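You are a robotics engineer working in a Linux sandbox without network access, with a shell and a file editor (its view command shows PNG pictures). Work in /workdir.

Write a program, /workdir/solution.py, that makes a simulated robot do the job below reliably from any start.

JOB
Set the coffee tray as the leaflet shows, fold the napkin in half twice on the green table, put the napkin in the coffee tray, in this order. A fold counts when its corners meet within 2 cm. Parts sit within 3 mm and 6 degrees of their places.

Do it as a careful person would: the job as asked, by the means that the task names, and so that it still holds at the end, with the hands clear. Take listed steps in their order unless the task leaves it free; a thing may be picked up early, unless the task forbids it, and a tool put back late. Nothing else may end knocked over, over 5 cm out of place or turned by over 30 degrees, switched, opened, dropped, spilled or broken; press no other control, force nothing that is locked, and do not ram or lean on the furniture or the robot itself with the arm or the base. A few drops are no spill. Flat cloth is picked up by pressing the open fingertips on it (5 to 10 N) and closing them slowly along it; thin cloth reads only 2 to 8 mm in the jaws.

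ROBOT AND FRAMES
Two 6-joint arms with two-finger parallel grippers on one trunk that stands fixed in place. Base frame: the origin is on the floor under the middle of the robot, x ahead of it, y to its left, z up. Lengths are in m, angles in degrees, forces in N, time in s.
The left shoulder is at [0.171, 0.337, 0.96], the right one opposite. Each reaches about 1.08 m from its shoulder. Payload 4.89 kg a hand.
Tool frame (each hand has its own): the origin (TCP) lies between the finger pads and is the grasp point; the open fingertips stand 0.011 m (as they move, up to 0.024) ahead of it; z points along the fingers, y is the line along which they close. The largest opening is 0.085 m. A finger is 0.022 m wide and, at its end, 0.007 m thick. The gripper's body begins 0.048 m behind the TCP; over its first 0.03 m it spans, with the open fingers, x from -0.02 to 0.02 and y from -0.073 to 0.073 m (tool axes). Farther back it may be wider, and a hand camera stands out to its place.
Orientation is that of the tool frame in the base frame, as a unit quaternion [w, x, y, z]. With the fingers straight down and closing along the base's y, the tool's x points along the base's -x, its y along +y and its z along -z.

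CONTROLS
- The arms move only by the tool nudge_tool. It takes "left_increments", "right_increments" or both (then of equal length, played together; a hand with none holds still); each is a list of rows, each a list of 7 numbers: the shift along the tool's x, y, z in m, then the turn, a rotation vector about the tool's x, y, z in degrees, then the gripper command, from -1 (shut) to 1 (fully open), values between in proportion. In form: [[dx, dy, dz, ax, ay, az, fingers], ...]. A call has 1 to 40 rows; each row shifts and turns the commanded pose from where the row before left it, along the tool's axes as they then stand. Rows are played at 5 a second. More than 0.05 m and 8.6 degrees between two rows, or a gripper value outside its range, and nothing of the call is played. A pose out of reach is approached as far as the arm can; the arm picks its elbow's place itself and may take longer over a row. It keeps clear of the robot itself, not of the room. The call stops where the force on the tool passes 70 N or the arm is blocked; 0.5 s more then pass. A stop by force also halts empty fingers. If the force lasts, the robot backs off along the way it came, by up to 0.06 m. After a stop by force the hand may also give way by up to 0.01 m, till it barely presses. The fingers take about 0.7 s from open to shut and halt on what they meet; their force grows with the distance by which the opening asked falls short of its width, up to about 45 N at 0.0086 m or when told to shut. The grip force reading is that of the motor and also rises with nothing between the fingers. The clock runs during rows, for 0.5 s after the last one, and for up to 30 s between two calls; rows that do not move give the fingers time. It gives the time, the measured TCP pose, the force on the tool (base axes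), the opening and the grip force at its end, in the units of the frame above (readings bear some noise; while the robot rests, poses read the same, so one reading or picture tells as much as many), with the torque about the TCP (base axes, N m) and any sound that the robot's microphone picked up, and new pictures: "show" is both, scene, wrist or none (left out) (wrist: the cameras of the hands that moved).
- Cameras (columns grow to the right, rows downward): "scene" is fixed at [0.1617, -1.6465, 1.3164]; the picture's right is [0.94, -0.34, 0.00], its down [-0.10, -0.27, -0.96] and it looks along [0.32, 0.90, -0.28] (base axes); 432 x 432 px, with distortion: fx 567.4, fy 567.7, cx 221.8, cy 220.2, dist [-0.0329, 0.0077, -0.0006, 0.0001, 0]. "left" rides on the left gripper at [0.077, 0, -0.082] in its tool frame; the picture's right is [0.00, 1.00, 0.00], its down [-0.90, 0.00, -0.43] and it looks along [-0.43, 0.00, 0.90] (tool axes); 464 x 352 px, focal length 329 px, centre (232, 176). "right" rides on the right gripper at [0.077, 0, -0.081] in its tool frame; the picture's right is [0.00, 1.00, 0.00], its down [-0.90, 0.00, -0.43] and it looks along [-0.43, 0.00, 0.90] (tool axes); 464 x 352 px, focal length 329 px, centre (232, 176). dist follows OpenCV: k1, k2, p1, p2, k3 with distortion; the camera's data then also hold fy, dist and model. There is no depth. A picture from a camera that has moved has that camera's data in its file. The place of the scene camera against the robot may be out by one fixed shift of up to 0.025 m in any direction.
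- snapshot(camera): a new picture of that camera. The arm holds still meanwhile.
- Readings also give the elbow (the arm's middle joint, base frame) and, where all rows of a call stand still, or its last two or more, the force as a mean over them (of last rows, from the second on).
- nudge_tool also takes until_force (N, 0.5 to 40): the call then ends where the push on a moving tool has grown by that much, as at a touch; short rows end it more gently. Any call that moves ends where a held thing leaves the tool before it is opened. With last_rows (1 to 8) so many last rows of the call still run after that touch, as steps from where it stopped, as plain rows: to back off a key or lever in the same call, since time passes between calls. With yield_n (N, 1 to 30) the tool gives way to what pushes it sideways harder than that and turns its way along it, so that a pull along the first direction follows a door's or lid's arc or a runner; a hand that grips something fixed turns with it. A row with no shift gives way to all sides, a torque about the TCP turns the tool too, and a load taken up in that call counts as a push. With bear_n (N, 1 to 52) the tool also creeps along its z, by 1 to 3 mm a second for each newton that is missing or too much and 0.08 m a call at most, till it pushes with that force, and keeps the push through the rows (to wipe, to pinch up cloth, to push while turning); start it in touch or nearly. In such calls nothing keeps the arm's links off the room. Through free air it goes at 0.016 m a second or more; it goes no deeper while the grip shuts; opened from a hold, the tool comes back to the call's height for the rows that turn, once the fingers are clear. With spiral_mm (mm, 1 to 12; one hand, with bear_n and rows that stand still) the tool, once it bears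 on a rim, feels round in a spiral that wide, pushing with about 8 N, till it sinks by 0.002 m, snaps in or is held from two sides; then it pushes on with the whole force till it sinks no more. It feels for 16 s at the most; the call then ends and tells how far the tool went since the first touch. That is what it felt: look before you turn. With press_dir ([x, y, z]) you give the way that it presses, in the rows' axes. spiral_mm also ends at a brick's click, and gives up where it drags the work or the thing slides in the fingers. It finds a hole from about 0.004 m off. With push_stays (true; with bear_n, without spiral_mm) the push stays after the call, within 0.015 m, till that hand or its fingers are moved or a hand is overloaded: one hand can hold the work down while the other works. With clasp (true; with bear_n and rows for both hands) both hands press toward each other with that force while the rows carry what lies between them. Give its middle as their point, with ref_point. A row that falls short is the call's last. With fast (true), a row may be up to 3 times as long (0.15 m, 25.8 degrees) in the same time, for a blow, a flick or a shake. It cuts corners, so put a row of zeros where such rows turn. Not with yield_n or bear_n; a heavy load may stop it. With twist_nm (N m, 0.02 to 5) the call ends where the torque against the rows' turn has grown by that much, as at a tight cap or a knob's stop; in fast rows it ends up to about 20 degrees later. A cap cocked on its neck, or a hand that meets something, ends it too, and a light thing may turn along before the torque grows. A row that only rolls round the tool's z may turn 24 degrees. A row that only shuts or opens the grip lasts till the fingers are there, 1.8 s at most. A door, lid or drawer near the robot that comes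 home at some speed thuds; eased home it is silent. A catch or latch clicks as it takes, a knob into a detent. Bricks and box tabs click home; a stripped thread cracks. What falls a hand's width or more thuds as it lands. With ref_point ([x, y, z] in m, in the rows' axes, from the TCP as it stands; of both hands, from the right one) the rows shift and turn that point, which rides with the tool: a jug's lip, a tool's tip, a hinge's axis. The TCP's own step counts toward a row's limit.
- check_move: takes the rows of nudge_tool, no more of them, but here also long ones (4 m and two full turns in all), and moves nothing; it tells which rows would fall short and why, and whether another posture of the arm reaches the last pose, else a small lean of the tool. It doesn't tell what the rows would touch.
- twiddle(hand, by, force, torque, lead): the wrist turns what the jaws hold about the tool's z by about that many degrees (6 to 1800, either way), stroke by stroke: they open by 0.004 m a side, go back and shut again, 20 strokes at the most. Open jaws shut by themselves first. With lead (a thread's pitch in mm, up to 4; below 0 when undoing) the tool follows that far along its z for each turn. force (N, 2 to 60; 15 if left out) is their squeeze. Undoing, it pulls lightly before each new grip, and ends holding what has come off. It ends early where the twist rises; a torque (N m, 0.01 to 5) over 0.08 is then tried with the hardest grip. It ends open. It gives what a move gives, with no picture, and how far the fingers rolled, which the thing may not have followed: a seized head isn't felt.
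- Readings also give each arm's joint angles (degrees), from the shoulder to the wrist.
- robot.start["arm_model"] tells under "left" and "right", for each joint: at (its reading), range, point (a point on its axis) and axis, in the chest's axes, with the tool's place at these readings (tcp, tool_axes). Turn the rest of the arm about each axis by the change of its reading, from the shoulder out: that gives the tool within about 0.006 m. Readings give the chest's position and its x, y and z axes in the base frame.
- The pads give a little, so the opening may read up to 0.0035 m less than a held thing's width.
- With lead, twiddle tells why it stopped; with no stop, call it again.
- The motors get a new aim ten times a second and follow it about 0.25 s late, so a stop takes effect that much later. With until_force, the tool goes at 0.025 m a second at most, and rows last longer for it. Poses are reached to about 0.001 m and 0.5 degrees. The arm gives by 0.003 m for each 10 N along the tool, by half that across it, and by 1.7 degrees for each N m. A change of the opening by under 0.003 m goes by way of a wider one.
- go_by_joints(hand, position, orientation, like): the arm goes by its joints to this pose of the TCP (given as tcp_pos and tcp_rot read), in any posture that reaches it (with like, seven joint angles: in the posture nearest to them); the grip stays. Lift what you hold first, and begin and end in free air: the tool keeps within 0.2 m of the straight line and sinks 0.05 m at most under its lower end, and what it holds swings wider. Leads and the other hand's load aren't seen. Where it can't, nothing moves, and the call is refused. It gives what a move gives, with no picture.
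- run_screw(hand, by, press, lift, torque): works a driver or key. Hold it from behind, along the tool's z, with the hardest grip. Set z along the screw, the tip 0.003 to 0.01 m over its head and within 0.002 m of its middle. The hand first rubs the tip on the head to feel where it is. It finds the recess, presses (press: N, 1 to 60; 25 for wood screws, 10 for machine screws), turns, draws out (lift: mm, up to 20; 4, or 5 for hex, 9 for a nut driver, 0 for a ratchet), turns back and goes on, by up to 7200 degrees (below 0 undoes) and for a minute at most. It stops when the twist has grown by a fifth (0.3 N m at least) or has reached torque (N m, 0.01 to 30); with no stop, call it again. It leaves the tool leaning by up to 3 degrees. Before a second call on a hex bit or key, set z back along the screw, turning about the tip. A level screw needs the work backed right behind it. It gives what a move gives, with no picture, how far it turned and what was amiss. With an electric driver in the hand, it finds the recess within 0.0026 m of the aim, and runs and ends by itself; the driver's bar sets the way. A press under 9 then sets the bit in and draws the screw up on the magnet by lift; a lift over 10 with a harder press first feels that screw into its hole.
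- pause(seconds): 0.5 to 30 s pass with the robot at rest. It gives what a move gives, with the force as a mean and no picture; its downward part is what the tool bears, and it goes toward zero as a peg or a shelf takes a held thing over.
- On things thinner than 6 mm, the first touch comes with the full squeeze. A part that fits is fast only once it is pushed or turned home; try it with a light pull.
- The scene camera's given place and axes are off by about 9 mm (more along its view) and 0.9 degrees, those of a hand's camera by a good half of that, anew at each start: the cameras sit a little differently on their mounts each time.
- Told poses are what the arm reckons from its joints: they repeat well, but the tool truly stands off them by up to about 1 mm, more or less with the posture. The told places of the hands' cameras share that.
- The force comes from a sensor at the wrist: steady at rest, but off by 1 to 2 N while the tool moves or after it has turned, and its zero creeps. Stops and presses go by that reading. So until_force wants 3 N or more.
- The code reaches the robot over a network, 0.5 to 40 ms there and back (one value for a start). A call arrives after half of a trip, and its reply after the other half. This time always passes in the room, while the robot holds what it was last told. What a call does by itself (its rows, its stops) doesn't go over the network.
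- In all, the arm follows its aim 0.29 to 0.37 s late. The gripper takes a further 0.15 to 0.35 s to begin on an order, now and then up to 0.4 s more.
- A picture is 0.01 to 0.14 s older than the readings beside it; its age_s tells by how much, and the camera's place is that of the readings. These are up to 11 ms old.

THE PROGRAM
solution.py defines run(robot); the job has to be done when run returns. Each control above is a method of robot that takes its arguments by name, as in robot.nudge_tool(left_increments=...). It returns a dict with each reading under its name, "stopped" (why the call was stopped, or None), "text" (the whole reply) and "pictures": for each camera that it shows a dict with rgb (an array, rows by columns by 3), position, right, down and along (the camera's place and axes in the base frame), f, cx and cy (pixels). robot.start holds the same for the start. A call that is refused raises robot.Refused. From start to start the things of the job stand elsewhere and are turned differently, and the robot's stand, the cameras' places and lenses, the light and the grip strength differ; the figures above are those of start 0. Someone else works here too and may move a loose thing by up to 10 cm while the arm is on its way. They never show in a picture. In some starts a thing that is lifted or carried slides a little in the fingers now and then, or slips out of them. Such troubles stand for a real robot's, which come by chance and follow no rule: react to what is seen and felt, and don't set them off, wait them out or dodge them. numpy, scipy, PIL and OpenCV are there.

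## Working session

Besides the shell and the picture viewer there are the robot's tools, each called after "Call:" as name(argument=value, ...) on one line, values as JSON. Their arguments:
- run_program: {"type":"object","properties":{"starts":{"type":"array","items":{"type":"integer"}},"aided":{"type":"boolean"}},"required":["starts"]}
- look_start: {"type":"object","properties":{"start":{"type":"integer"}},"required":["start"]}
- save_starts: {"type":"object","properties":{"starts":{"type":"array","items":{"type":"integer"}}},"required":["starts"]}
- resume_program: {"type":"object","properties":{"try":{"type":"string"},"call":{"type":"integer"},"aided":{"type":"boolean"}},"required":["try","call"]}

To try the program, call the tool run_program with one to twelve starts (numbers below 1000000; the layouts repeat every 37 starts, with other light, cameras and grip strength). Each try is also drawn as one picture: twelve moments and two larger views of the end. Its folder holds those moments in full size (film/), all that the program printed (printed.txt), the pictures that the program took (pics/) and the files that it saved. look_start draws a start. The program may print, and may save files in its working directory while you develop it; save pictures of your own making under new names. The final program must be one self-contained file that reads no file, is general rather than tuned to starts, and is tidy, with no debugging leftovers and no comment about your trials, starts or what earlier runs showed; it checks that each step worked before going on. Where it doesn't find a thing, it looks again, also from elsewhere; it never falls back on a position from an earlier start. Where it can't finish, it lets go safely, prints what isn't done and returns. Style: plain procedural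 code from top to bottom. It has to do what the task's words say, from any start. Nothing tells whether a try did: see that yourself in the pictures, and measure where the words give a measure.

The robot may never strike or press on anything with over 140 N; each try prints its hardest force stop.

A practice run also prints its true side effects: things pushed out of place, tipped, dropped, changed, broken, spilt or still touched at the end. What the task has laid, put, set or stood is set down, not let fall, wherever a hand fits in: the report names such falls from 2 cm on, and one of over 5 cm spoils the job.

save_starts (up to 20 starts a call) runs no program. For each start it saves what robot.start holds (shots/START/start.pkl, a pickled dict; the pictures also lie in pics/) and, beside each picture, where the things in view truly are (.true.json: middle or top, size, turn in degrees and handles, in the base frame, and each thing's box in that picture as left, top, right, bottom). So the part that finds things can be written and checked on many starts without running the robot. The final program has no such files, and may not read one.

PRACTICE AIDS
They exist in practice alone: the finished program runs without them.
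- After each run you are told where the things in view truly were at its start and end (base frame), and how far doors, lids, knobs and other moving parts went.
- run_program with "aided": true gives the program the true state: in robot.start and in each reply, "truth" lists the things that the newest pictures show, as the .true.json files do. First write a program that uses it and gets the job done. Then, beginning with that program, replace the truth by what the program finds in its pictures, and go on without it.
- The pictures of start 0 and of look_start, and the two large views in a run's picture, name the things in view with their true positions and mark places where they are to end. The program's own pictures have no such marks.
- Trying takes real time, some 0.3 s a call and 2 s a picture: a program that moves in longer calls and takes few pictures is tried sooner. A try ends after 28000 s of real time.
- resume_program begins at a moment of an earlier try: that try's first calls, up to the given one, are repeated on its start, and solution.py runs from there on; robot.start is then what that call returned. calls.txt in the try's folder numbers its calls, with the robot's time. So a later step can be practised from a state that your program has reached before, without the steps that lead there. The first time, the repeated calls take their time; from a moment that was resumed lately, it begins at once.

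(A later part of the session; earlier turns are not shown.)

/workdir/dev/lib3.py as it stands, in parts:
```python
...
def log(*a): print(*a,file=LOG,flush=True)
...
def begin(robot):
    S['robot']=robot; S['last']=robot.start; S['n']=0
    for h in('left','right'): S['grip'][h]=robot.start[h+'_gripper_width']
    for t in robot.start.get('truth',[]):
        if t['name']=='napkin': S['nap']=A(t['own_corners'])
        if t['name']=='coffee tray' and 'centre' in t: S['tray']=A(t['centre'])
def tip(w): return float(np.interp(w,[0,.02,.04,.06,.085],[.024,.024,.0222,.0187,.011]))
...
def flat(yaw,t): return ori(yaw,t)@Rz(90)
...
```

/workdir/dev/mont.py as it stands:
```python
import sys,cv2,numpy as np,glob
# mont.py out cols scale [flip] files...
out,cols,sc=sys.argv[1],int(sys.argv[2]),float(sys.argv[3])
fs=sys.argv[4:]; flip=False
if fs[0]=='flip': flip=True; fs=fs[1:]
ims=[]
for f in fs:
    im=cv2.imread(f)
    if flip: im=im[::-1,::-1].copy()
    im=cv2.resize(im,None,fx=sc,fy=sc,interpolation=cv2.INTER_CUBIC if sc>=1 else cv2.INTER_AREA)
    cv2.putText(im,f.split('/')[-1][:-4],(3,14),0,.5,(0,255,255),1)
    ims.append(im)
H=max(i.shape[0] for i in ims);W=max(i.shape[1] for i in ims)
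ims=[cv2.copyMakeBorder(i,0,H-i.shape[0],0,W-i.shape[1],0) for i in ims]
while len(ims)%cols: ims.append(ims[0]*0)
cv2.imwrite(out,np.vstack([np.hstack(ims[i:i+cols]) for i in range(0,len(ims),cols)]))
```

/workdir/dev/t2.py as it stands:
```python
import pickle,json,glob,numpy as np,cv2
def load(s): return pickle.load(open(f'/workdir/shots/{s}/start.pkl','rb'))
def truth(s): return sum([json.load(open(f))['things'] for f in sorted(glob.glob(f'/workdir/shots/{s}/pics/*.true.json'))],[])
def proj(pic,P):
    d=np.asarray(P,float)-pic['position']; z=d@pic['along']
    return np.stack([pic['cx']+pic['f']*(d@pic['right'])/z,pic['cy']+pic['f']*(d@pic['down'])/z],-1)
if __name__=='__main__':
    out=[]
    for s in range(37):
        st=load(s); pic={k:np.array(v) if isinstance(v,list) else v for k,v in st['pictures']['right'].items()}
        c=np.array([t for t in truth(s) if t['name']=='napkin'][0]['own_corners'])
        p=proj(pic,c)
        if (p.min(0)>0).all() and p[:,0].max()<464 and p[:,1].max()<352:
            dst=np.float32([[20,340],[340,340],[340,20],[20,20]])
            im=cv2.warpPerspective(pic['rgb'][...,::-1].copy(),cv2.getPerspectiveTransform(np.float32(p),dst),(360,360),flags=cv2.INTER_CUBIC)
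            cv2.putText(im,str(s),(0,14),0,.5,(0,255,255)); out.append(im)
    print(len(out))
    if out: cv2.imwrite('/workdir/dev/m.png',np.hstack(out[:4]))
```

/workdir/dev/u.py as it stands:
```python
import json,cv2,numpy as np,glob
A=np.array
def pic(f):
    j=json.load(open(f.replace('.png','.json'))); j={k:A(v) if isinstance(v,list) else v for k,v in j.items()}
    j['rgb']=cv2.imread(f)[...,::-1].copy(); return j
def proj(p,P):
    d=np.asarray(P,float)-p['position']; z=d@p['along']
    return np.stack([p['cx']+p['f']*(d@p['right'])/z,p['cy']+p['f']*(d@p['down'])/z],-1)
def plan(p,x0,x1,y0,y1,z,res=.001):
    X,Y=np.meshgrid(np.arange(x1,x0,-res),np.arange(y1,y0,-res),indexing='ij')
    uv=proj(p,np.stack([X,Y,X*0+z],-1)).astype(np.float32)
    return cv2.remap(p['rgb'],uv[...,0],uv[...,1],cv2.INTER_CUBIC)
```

View /workdir/dev/m.png

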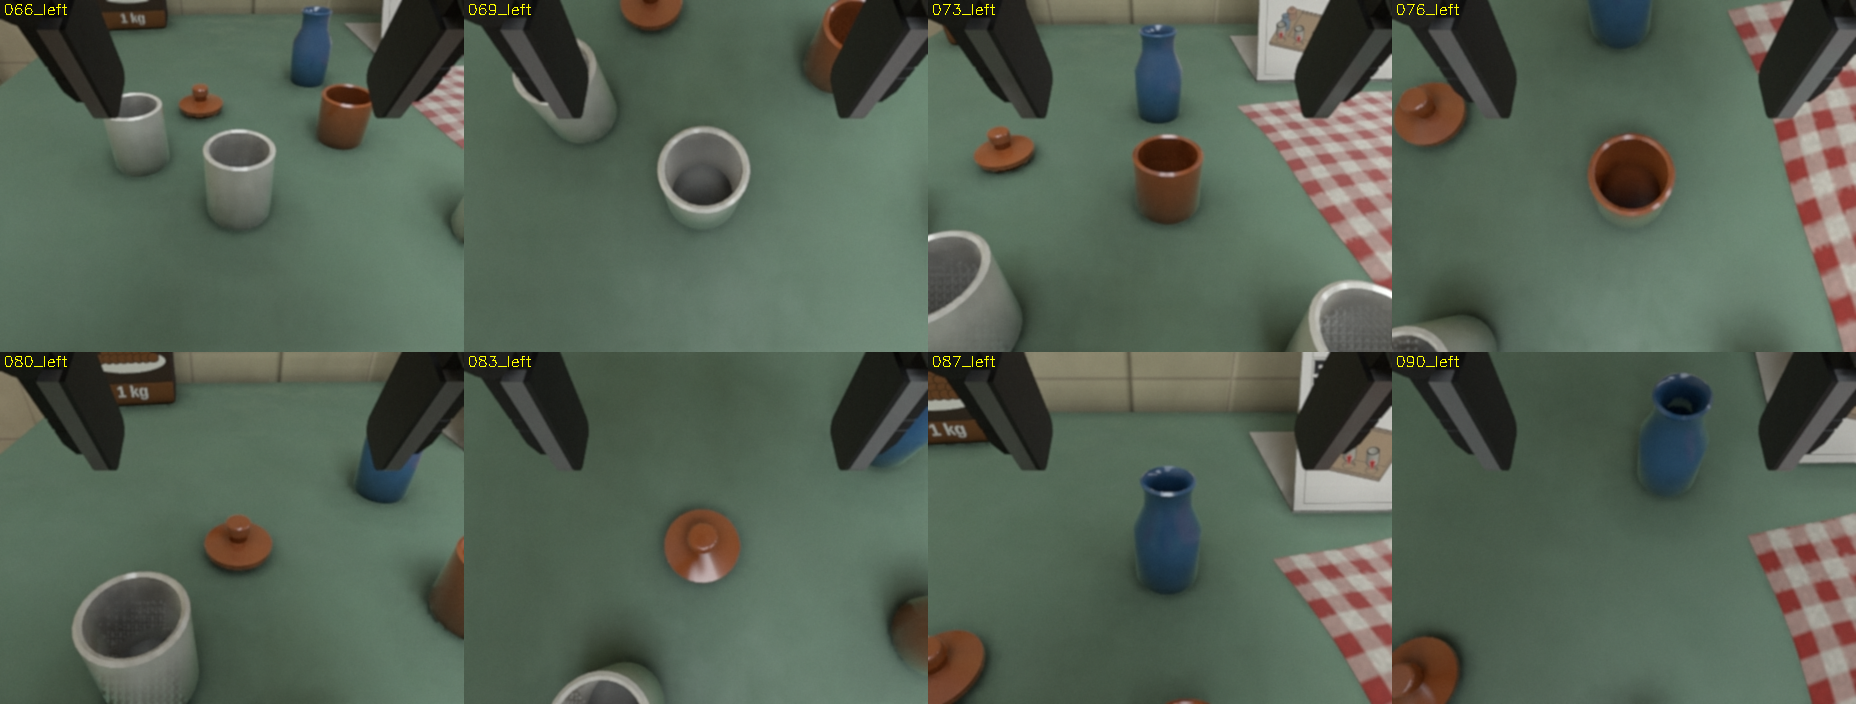

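```bash
cd /workdir; grep -h -B3 "RES short" runs/020_start1/log.txt runs/020_start5/log.txt runs/020_start17/log.txt | grep -v napkin | cut -c1-130 | head -40; python dev/mont.py dev/m.png 5 .7 flip $(ls runs/020_start17/pics/*right.png | tail -9) $(ls runs/020_start17/pics/*left.png | sed -n 2,8p)
```

```text
  #40 65.3 left [ 0.7308 -0.0385  0.9349] -> [0.7311, -0.0379, 0.9355] [-0.6, 1.7, 0.0] 0.0851 0.1 
  #42 67.2 left [ 0.7674 -0.0545  0.8547] -> [0.7504, -0.0471, 0.8889] [0.8, 1.0, -0.5] 0.0851 0.1 SHORT
RES short left 0
--
  #54 85.8 left [0.9628 0.271  0.87  ] -> [0.9467, 0.271, 0.8887] [0.5, -0.1, -0.2] 0.0851 0.1 SHORT
  #56 87.0 left [0.9467 0.271  0.98  ] -> [0.9456, 0.2714, 0.9009] [0.0, -0.8, -0.1] 0.0851 0.1 SHORT
RES short sugar pot 0
  #57 88.1 left [0.9456 0.2714 0.98  ] -> [0.9439, 0.2717, 0.911] [0.6, -0.9, -1.3] 0.0851 0.0 SHORT
RES short sugar pot 0
  #58 88.9 left [0.9439 0.2717 0.98  ] -> [0.9427, 0.2717, 0.9219] [1.2, 0.1, -0.9] 0.0851 0.1 SHORT
RES short sugar pot lid 0
  #59 89.8 left [0.9427 0.2717 0.98  ] -> [0.9411, 0.272, 0.9309] [0.3, -0.3, -1.4] 0.0851 0.0 SHORT
RES short sugar pot lid 0
  #60 90.7 left [0.9411 0.272  0.98  ] -> [0.9392, 0.2724, 0.9436] [0.8, 0.3, -0.6] 0.0851 0.1 SHORT
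RES short milk carafe 0
--
  #55 83.7 left [0.9298 0.299  0.87  ] -> [0.9293, 0.2999, 0.8699] [0.1, -0.1, -0.5] 0.0852 0.1 
  #57 84.6 left [0.9293 0.2999 0.98  ] -> [0.9293, 0.2999, 0.87] [0.0, -0.3, 0.0] 0.0852 0.1 SHORT
RES short sugar pot 0
  #58 85.4 left [0.9293 0.2999 0.98  ] -> [0.9279, 0.2998, 0.8815] [0.5, 0.1, -0.2] 0.0852 0.1 SHORT
RES short sugar pot 0
  #59 86.3 left [0.9279 0.2998 0.98  ] -> [0.9268, 0.2997, 0.8925] [0.8, 0.0, 0.0] 0.0852 0.0 SHORT
RES short sugar pot lid 0
  #60 87.2 left [0.9268 0.2997 0.98  ] -> [0.9253, 0.3004, 0.9034] [0.5, -0.1, 0.0] 0.0852 0.0 SHORT
RES short sugar pot lid 0
  #61 88.0 left [0.9253 0.3004 0.98  ] -> [0.9239, 0.3004, 0.9136] [0.2, 0.0, -0.1] 0.0852 0.1 SHORT
RES short milk carafe 0
  #62 88.9 left [0.9239 0.3004 0.98  ] -> [0.9225, 0.3001, 0.924] [0.3, 0.0, -0.2] 0.0852 0.0 SHORT
RES short milk carafe 0
--
  #6 10.2 right [0.7308 0.106  0.9349] -> [0.7314, 0.1058, 0.9355] [1.6, 0.2, -0.6] 0.0851 0.1 
  #8 12.1 right [0.7674 0.09   0.8547] -> [0.7527, 0.0954, 0.886] [0.6, 0.4, -0.2] 0.0851 0.0 SHORT
RES short right 0
```

View /workdir/dev/m.png

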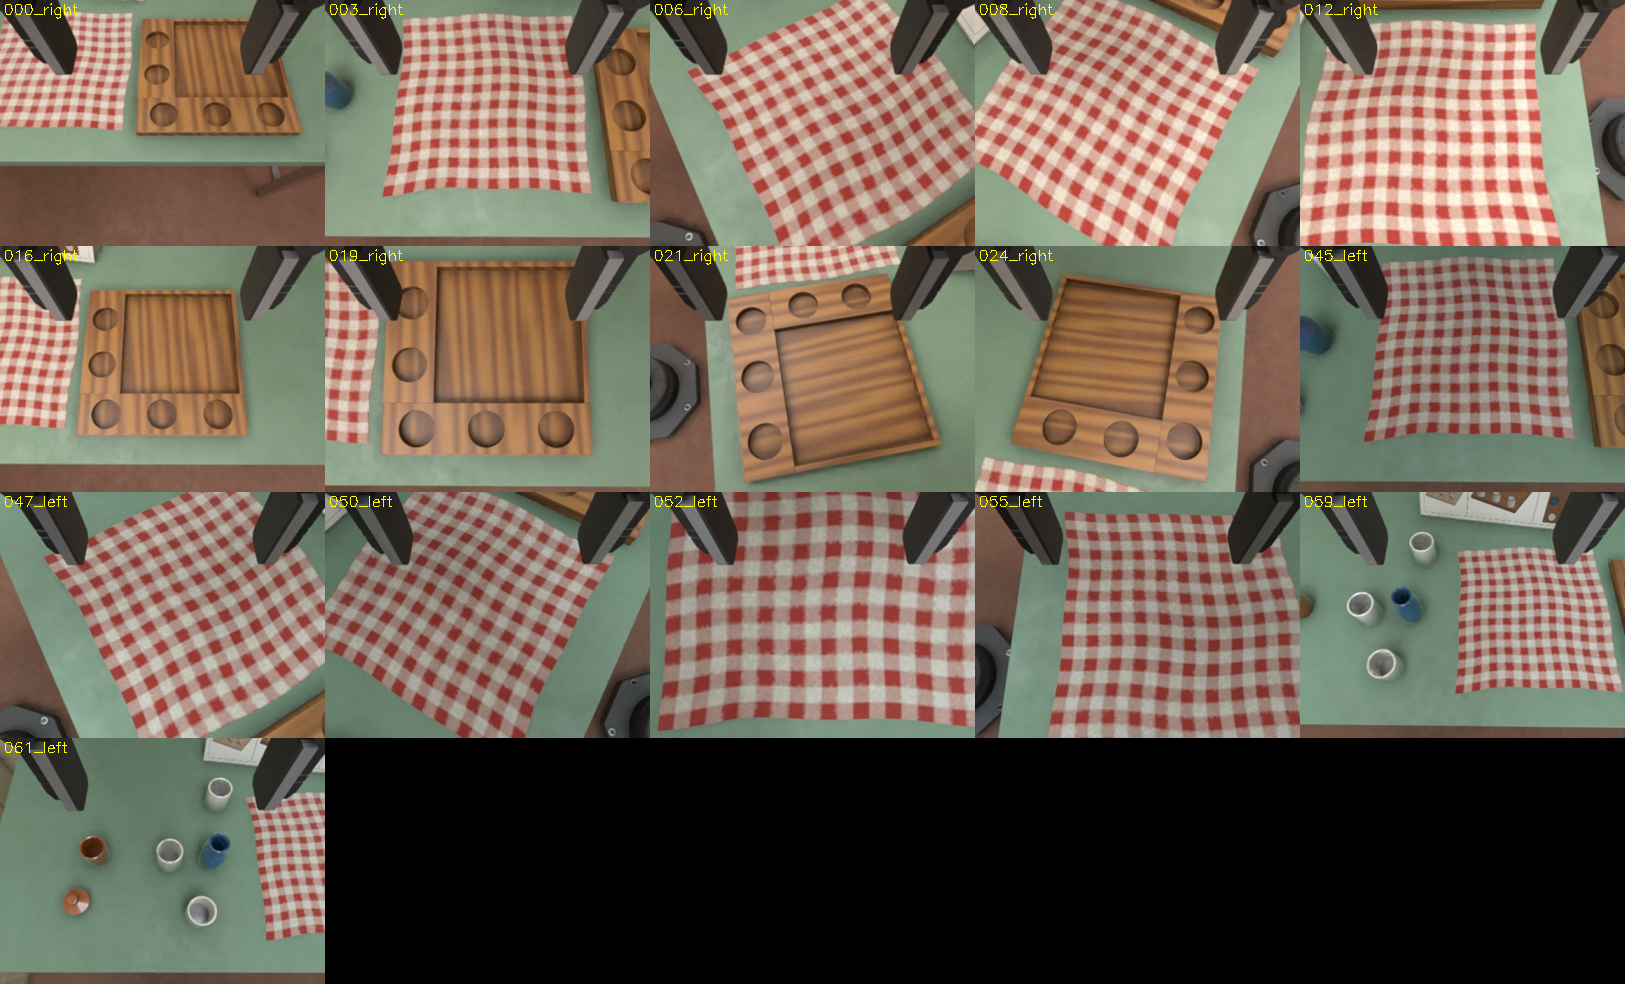

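```bash
cd /workdir; cat > dev/cal.py <<'E'
import sys; sys.path.insert(0,'/workdir/dev')
from u import pic,glob,A,np,cv2
from scipy.spatial.transform import Rotation
from scipy.optimize import least_squares
def mounted(p,m):
    C=np.column_stack([p['right'],p['down'],p['along']])
    return dict(p,eye=p['position']+C@m[:3],axes=C@Rotation.from_rotvec(m[3:6]).as_matrix())
def to_pixels(v,P):
    d=(np.asarray(P,float)-v['eye'])@v['axes']
    return d[...,:2]/np.maximum(d[...,2:],1e-3)*v['f']+[v['cx'],v['cy']]
def to_plane(v,uv,z):
    uv=(np.asarray(uv,float)-[v['cx'],v['cy']])/v['f']
    d=np.concatenate([uv,np.ones_like(uv[...,:1])],-1)@v['axes'].T
    return v['eye']+d*(z-v['eye'][2])/d[...,2:]
def grid(c,half,z,res):
    a=np.arange(-half,half+res/2,res); X,Y=np.meshgrid(c[0]+a,c[1]+a,indexing='ij'); return np.stack([X,Y,X*0+z],-1)
def sample(v,im,P):
    uv=to_pixels(v,P).astype(np.float32); return cv2.remap(im,uv[...,0],uv[...,1],cv2.INTER_LINEAR)
def calibrate(pics,c,z=.7412,verbose=True):
    m=np.zeros(6); G=grid(c,.15,z,.001)
    red=[np.log((p['rgb'][...,0]+8.)/(p['rgb'][...,1]+8.)).astype(np.float32) for p in pics]
    for it,reach in enumerate((14,6,3)):
        vs=[mounted(p,m) for p in pics]; flat=[sample(v,r,G) for v,r in zip(vs,red)]; M=[]
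        for i in range(len(pics)):
            for j in range(i):
                if it==0 and j: continue
                a,b=[],[]
                for r in range(35,270,25):
                    for q in range(35,270,25):
                        t=flat[i][r-20:r+21,q-20:q+21]
                        if t.std()<.08 or (t==0).any(): continue
                        s=cv2.matchTemplate(flat[j][r-20-reach:r+21+reach,q-20-reach:q+21+reach],t,cv2.TM_CCOEFF_NORMED)
                        y,x=np.unravel_index(s.argmax(),s.shape)
                        if s[y,x]<.93 or min(x,y)==0 or max(x,y)==2*reach: continue
                        d=[y-reach+.5*(s[y-1,x]-s[y+1,x])/(s[y-1,x]-2*s[y,x]+s[y+1,x]),x-reach+.5*(s[y,x-1]-s[y,x+1])/(s[y,x-1]-2*s[y,x]+s[y,x+1]),0]
                        a.append(G[r,q]); b.append(G[r,q]+A(d)*.001)
                if a: M.append((i,j,to_pixels(vs[i],a),to_pixels(vs[j],b)))
        def res(m):
            vs=[mounted(p,m) for p in pics]
            return np.concatenate([(to_plane(vs[i],a,z)-to_plane(vs[j],b,z))[:,:2].ravel()*1000 for i,j,a,b in M]+[m/[.005,.005,.005,.01,.01,.01]*.5])
        o=least_squares(res,m,loss='cauchy',f_scale=1.5 if it==0 else .5,x_scale=.001); m=o.x
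        if verbose: print(len(o.fun)//2,np.median(abs(o.fun)).round(2),(m[:3]*1000).round(1),np.degrees(m[3:]).round(2))
    return m
if __name__=='__main__':
    from t2 import truth
    import pickle; out={}
    for s in (0,1,5,17):
        N=A([t for t in truth(s) if t['name']=='napkin'][0]['centre'])
        for h in('right','left'):
            ps=[pic(f) for f in sorted(glob.glob(f'runs/020_start{s}/pics/*{h}.png'))]
            ps=ps[1:]+ps[:1]; ps=[p for p in ps if np.linalg.norm(to_plane(mounted(p,np.zeros(6)),[232,176],.74)[:2]-N[:2])<.33][:8]
            print(s,h,len(ps)); out[s,h]=calibrate(ps,N)
    pickle.dump(out,open('dev/mounts020.pkl','wb'))
E
time python dev/cal.py
```

```text
0 right 6
220 0.19 [  2.7   2.9 -13.4] [ 0.27 -0.36  0.47]
564 0.19 [  2.7   2.3 -13. ] [ 0.17 -0.36  0.37]
514 0.17 [  2.6   2.3 -12.9] [ 0.17 -0.35  0.37]
0 left 8
354 0.12 [4.5 2.  3.4] [-0.54  0.25 -0.07]
899 0.14 [4.3 1.9 3.1] [-0.55  0.29 -0.09]
897 0.14 [4.3 1.9 3.1] [-0.55  0.29 -0.09]
1 right 8
232 0.09 [ 1.8  3.4 -4.3] [-0.14 -0.3   0.07]
604 0.12 [ 1.7  3.1 -4.2] [-0.2  -0.28  0.04]
548 0.12 [ 1.7  3.1 -4.2] [-0.2  -0.27  0.05]
1 left 6
267 0.1 [-0.   3.4  9.2] [ 0.17 -0.1  -0.35]
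563 0.12 [0.1 3.2 9.2] [ 0.12 -0.12 -0.31]
572 0.12 [0.1 3.2 9.3] [ 0.13 -0.12 -0.31]
5 right 5
319 0.14 [ 3.3 -6.7 -4.2] [-0.46 -0.33  0.53]
731 0.14 [ 3.1 -6.6 -4.1] [-0.43 -0.29  0.45]
733 0.13 [ 3.1 -6.5 -4.1] [-0.43 -0.29  0.44]
5 left 8
417 0.09 [ 1.2  1.1 -1.5] [0.43 0.45 0.36]
1137 0.11 [ 1.2  0.9 -1.7] [0.4  0.47 0.38]
1141 0.11 [ 1.2  0.9 -1.7] [0.39 0.47 0.38]
17 right 8
321 0.19 [-3.3 -1.2 -1.5] [-0.02  0.57  0.14]
734 0.17 [-3.2 -1.6 -1.7] [-0.09  0.55  0.1 ]
734 0.18 [-3.3 -1.6 -1.6] [-0.1   0.55  0.1 ]
17 left 8
146 0.09 [ 3.4 -1.9  0.3] [0.63 0.58 0.25]
398 0.12 [ 3.1 -1.4  0. ] [0.72 0.64 0.11]
406 0.12 [ 3.1 -1.4  0. ] [0.72 0.64 0.11]
real	0m10.498s
user	0m10.085s
sys	0m0.437s
```

```bash
cd /workdir; cat > dev/meas.py <<'E'
from cal import *
from t2 import truth
import pickle
M=pickle.load(open('dev/mounts020.pkl','rb'))
def edge(v,P,N,span=.005):
    t=np.arange(-span,span,.0001); Q=P[:,None]+N[:,None]*t[None,:,None]
    im=cv2.GaussianBlur(np.log(v['rgb'].astype(np.float32)+8),(0,0),.6); s=sample(v,im,Q)
    s=cv2.GaussianBlur(s,(0,0),sigmaX=3,sigmaY=1); g=np.linalg.norm(s[:,6:]-s[:,:-6],axis=2); return t[3:-3][g.argmax(1)],g.max(1)
for s in (0,1,5,17):
    tr=A([t for t in truth(s) if t['name']=='coffee tray' and 'centre' in t][0]['centre']); tr[2]=.758
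    for f in sorted(glob.glob(f'runs/020_start{s}/pics/*right.png'))[-4:]:
        v=mounted(pic(f),M[s,'right']); o=[]
        for c in [(.0755,.1085),(-.0157,.108),(-.1035,.095),(-.1035,0),(-.1035,-.095)]:
            an=np.linspace(0,2*np.pi,48,endpoint=False); N=np.c_[np.cos(an),np.sin(an),an*0]
            d,g=edge(v,tr+[*c,0]+N*.025,N,.003)
            r=least_squares(lambda p:(N[:,:2]@p[:2]+p[2]-d*1000),np.zeros(3),loss='cauchy',f_scale=.3).x
            o.append('%.1f %.1f r%.1f'%(c[0]*1000+r[0],c[1]*1000+r[1],25+r[2]))
        e=[]
        for n,h in(([1,0,0],.138),([0,1,0],.143),([-1,0,0],.138),([0,-1,0],.143),([-1,0,0],.185)):
            n=A(n,float); t=A([-n[1],n[0],0]); P=tr+n*h+t*np.linspace(-.1,.1,30)[:,None]; P[:,2]=.758 if h<.18 else .74
            d,g=edge(v,P,np.tile(n,(30,1)),.005); e.append(round(h*1000+np.median(d)*1000,1))
        print(s,' | '.join(o),A(e))
E
python dev/meas.py
python - <<'E'
import sys; sys.path.insert(0,'dev')
from cal import *
import pickle
M=pickle.load(open('dev/mounts020.pkl','rb'))
out=[]
for f,P in(('066',[.693,.317]),('073',[.793,.215]),('080',[.85,.357]),('087',[.934,.223])):
    v=mounted(pic(f'runs/020_start0/pics/{f}_left.png'),M[0,'left'])
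    Z,Y=np.meshgrid(np.arange(.85,.715,-.00025),np.arange(.04,-.04,-.00025),indexing='ij')
    uv=to_pixels(v,np.stack([Z*0+P[0],Y+P[1],Z],-1)).astype(np.float32)
    im=cv2.remap(v['rgb'],uv[...,0],uv[...,1],cv2.INTER_CUBIC)[...,::-1].copy()
    im=np.clip(im*1.5,0,255).astype(np.uint8)
    for k in range(0,540,40): cv2.line(im,(0,k),(30,k),(255,255,255)); cv2.putText(im,str(110-k//4),(0,k-2),0,.4,(0,255,255)); cv2.line(im,(150,k),(170,k),(255,255,255))
    for k in range(0,320,40): cv2.line(im,(k,530),(k,540),(255,255,255))
    print(v['eye']-[*P,.74]); out.append(im)
cv2.imwrite('dev/m.png',np.hstack(out))
E
```

```text
0 73.3 108.0 r24.7 | -16.9 108.2 r24.8 | -105.1 95.2 r24.8 | -105.3 0.5 r24.9 | -105.6 -94.4 r24.7 [135.2 143.3 140.  142.5 186.8]
0 73.4 108.4 r24.9 | -16.8 108.4 r24.8 | -104.7 95.3 r25.0 | -105.0 0.5 r24.9 | -105.3 -94.3 r24.7 [136.2 143.4 139.9 142.3 186.2]
0 72.9 108.0 r24.7 | -17.2 108.4 r24.7 | -105.2 95.6 r24.9 | -105.2 0.6 r25.0 | -105.5 -94.2 r24.8 [134.6 143.5 140.5 142.3 186.9]
0 73.3 107.9 r24.7 | -16.7 108.1 r24.8 | -104.6 95.4 r24.8 | -105.1 0.5 r24.8 | -105.5 -94.6 r24.7 [135.8 143.  140.1 142.8 186.2]
1 73.7 108.5 r24.6 | -16.5 108.4 r24.6 | -104.4 95.1 r24.8 | -104.4 0.3 r25.0 | -104.3 -94.5 r24.6 [136.2 143.7 139.  142.1 185.8]
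1 73.5 109.0 r24.8 | -16.6 108.7 r24.7 | -104.5 95.3 r24.9 | -104.3 0.7 r24.9 | -104.4 -94.4 r24.7 [136.5 143.9 139.3 141.8 185.8]
1 73.7 108.7 r24.7 | -16.4 108.6 r24.7 | -104.4 95.1 r24.8 | -104.2 0.2 r25.0 | -104.4 -94.5 r24.8 [136.7 143.7 139.4 142.6 185.7]
1 73.4 108.5 r24.7 | -16.6 108.5 r24.8 | -104.5 95.4 r24.8 | -104.6 0.6 r24.7 | -104.6 -94.3 r24.5 [136.3 143.6 139.7 141.6 185.8]
5 75.5 107.4 r24.5 | -14.9 108.5 r24.5 | -103.2 96.1 r24.7 | -104.3 1.5 r24.9 | -105.2 -93.4 r24.6 [136.8 143.8 139.2 142.3 186. ]
5 75.2 108.1 r24.9 | -15.1 108.5 r24.6 | -103.1 96.2 r24.7 | -104.1 1.7 r24.8 | -105.3 -93.2 r24.6 [137.  143.8 139.4 141.6 185.7]
5 75.2 108.2 r24.5 | -15.0 109.4 r24.4 | -103.4 97.0 r24.6 | -104.2 1.8 r24.9 | -105.2 -93.2 r24.7 [136.7 145.2 139.6 142.4 186.3]
5 74.3 107.4 r24.5 | -15.5 108.4 r24.7 | -103.4 96.4 r24.6 | -104.5 1.8 r24.5 | -105.4 -93.3 r24.6 [136.5 143.4 139.9 142.  186.1]
17 74.7 106.6 r24.4 | -15.5 106.5 r24.3 | -103.2 93.2 r24.7 | -103.2 -1.3 r24.9 | -103.3 -96.0 r24.5 [137.4 141.9 138.4 144.  184.9]
17 75.1 106.5 r24.6 | -14.9 106.3 r24.5 | -102.6 93.1 r24.7 | -102.6 -1.4 r24.7 | -102.7 -96.1 r24.5 [137.9 141.7 137.7 144.1 184.2]
17 74.9 106.3 r24.5 | -15.1 106.3 r24.3 | -102.8 93.1 r24.6 | -102.7 -1.8 r24.8 | -103.0 -96.2 r24.6 [137.4 141.7 138.2 144.  184.7]
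17 75.0 106.1 r24.5 | -14.8 106.0 r24.7 | -102.5 93.2 r24.6 | -102.6 -1.5 r24.6 | -102.7 -96.2 r24.4 [138.1 141.2 137.7 144.2 184. ]
[-0.18121682  0.00422116  0.18018412]
[-0.18092158  0.00452569  0.17498598]
[-0.18070983  0.0036172   0.17149555]
[-0.18103133  0.00363231  0.19527181]
```

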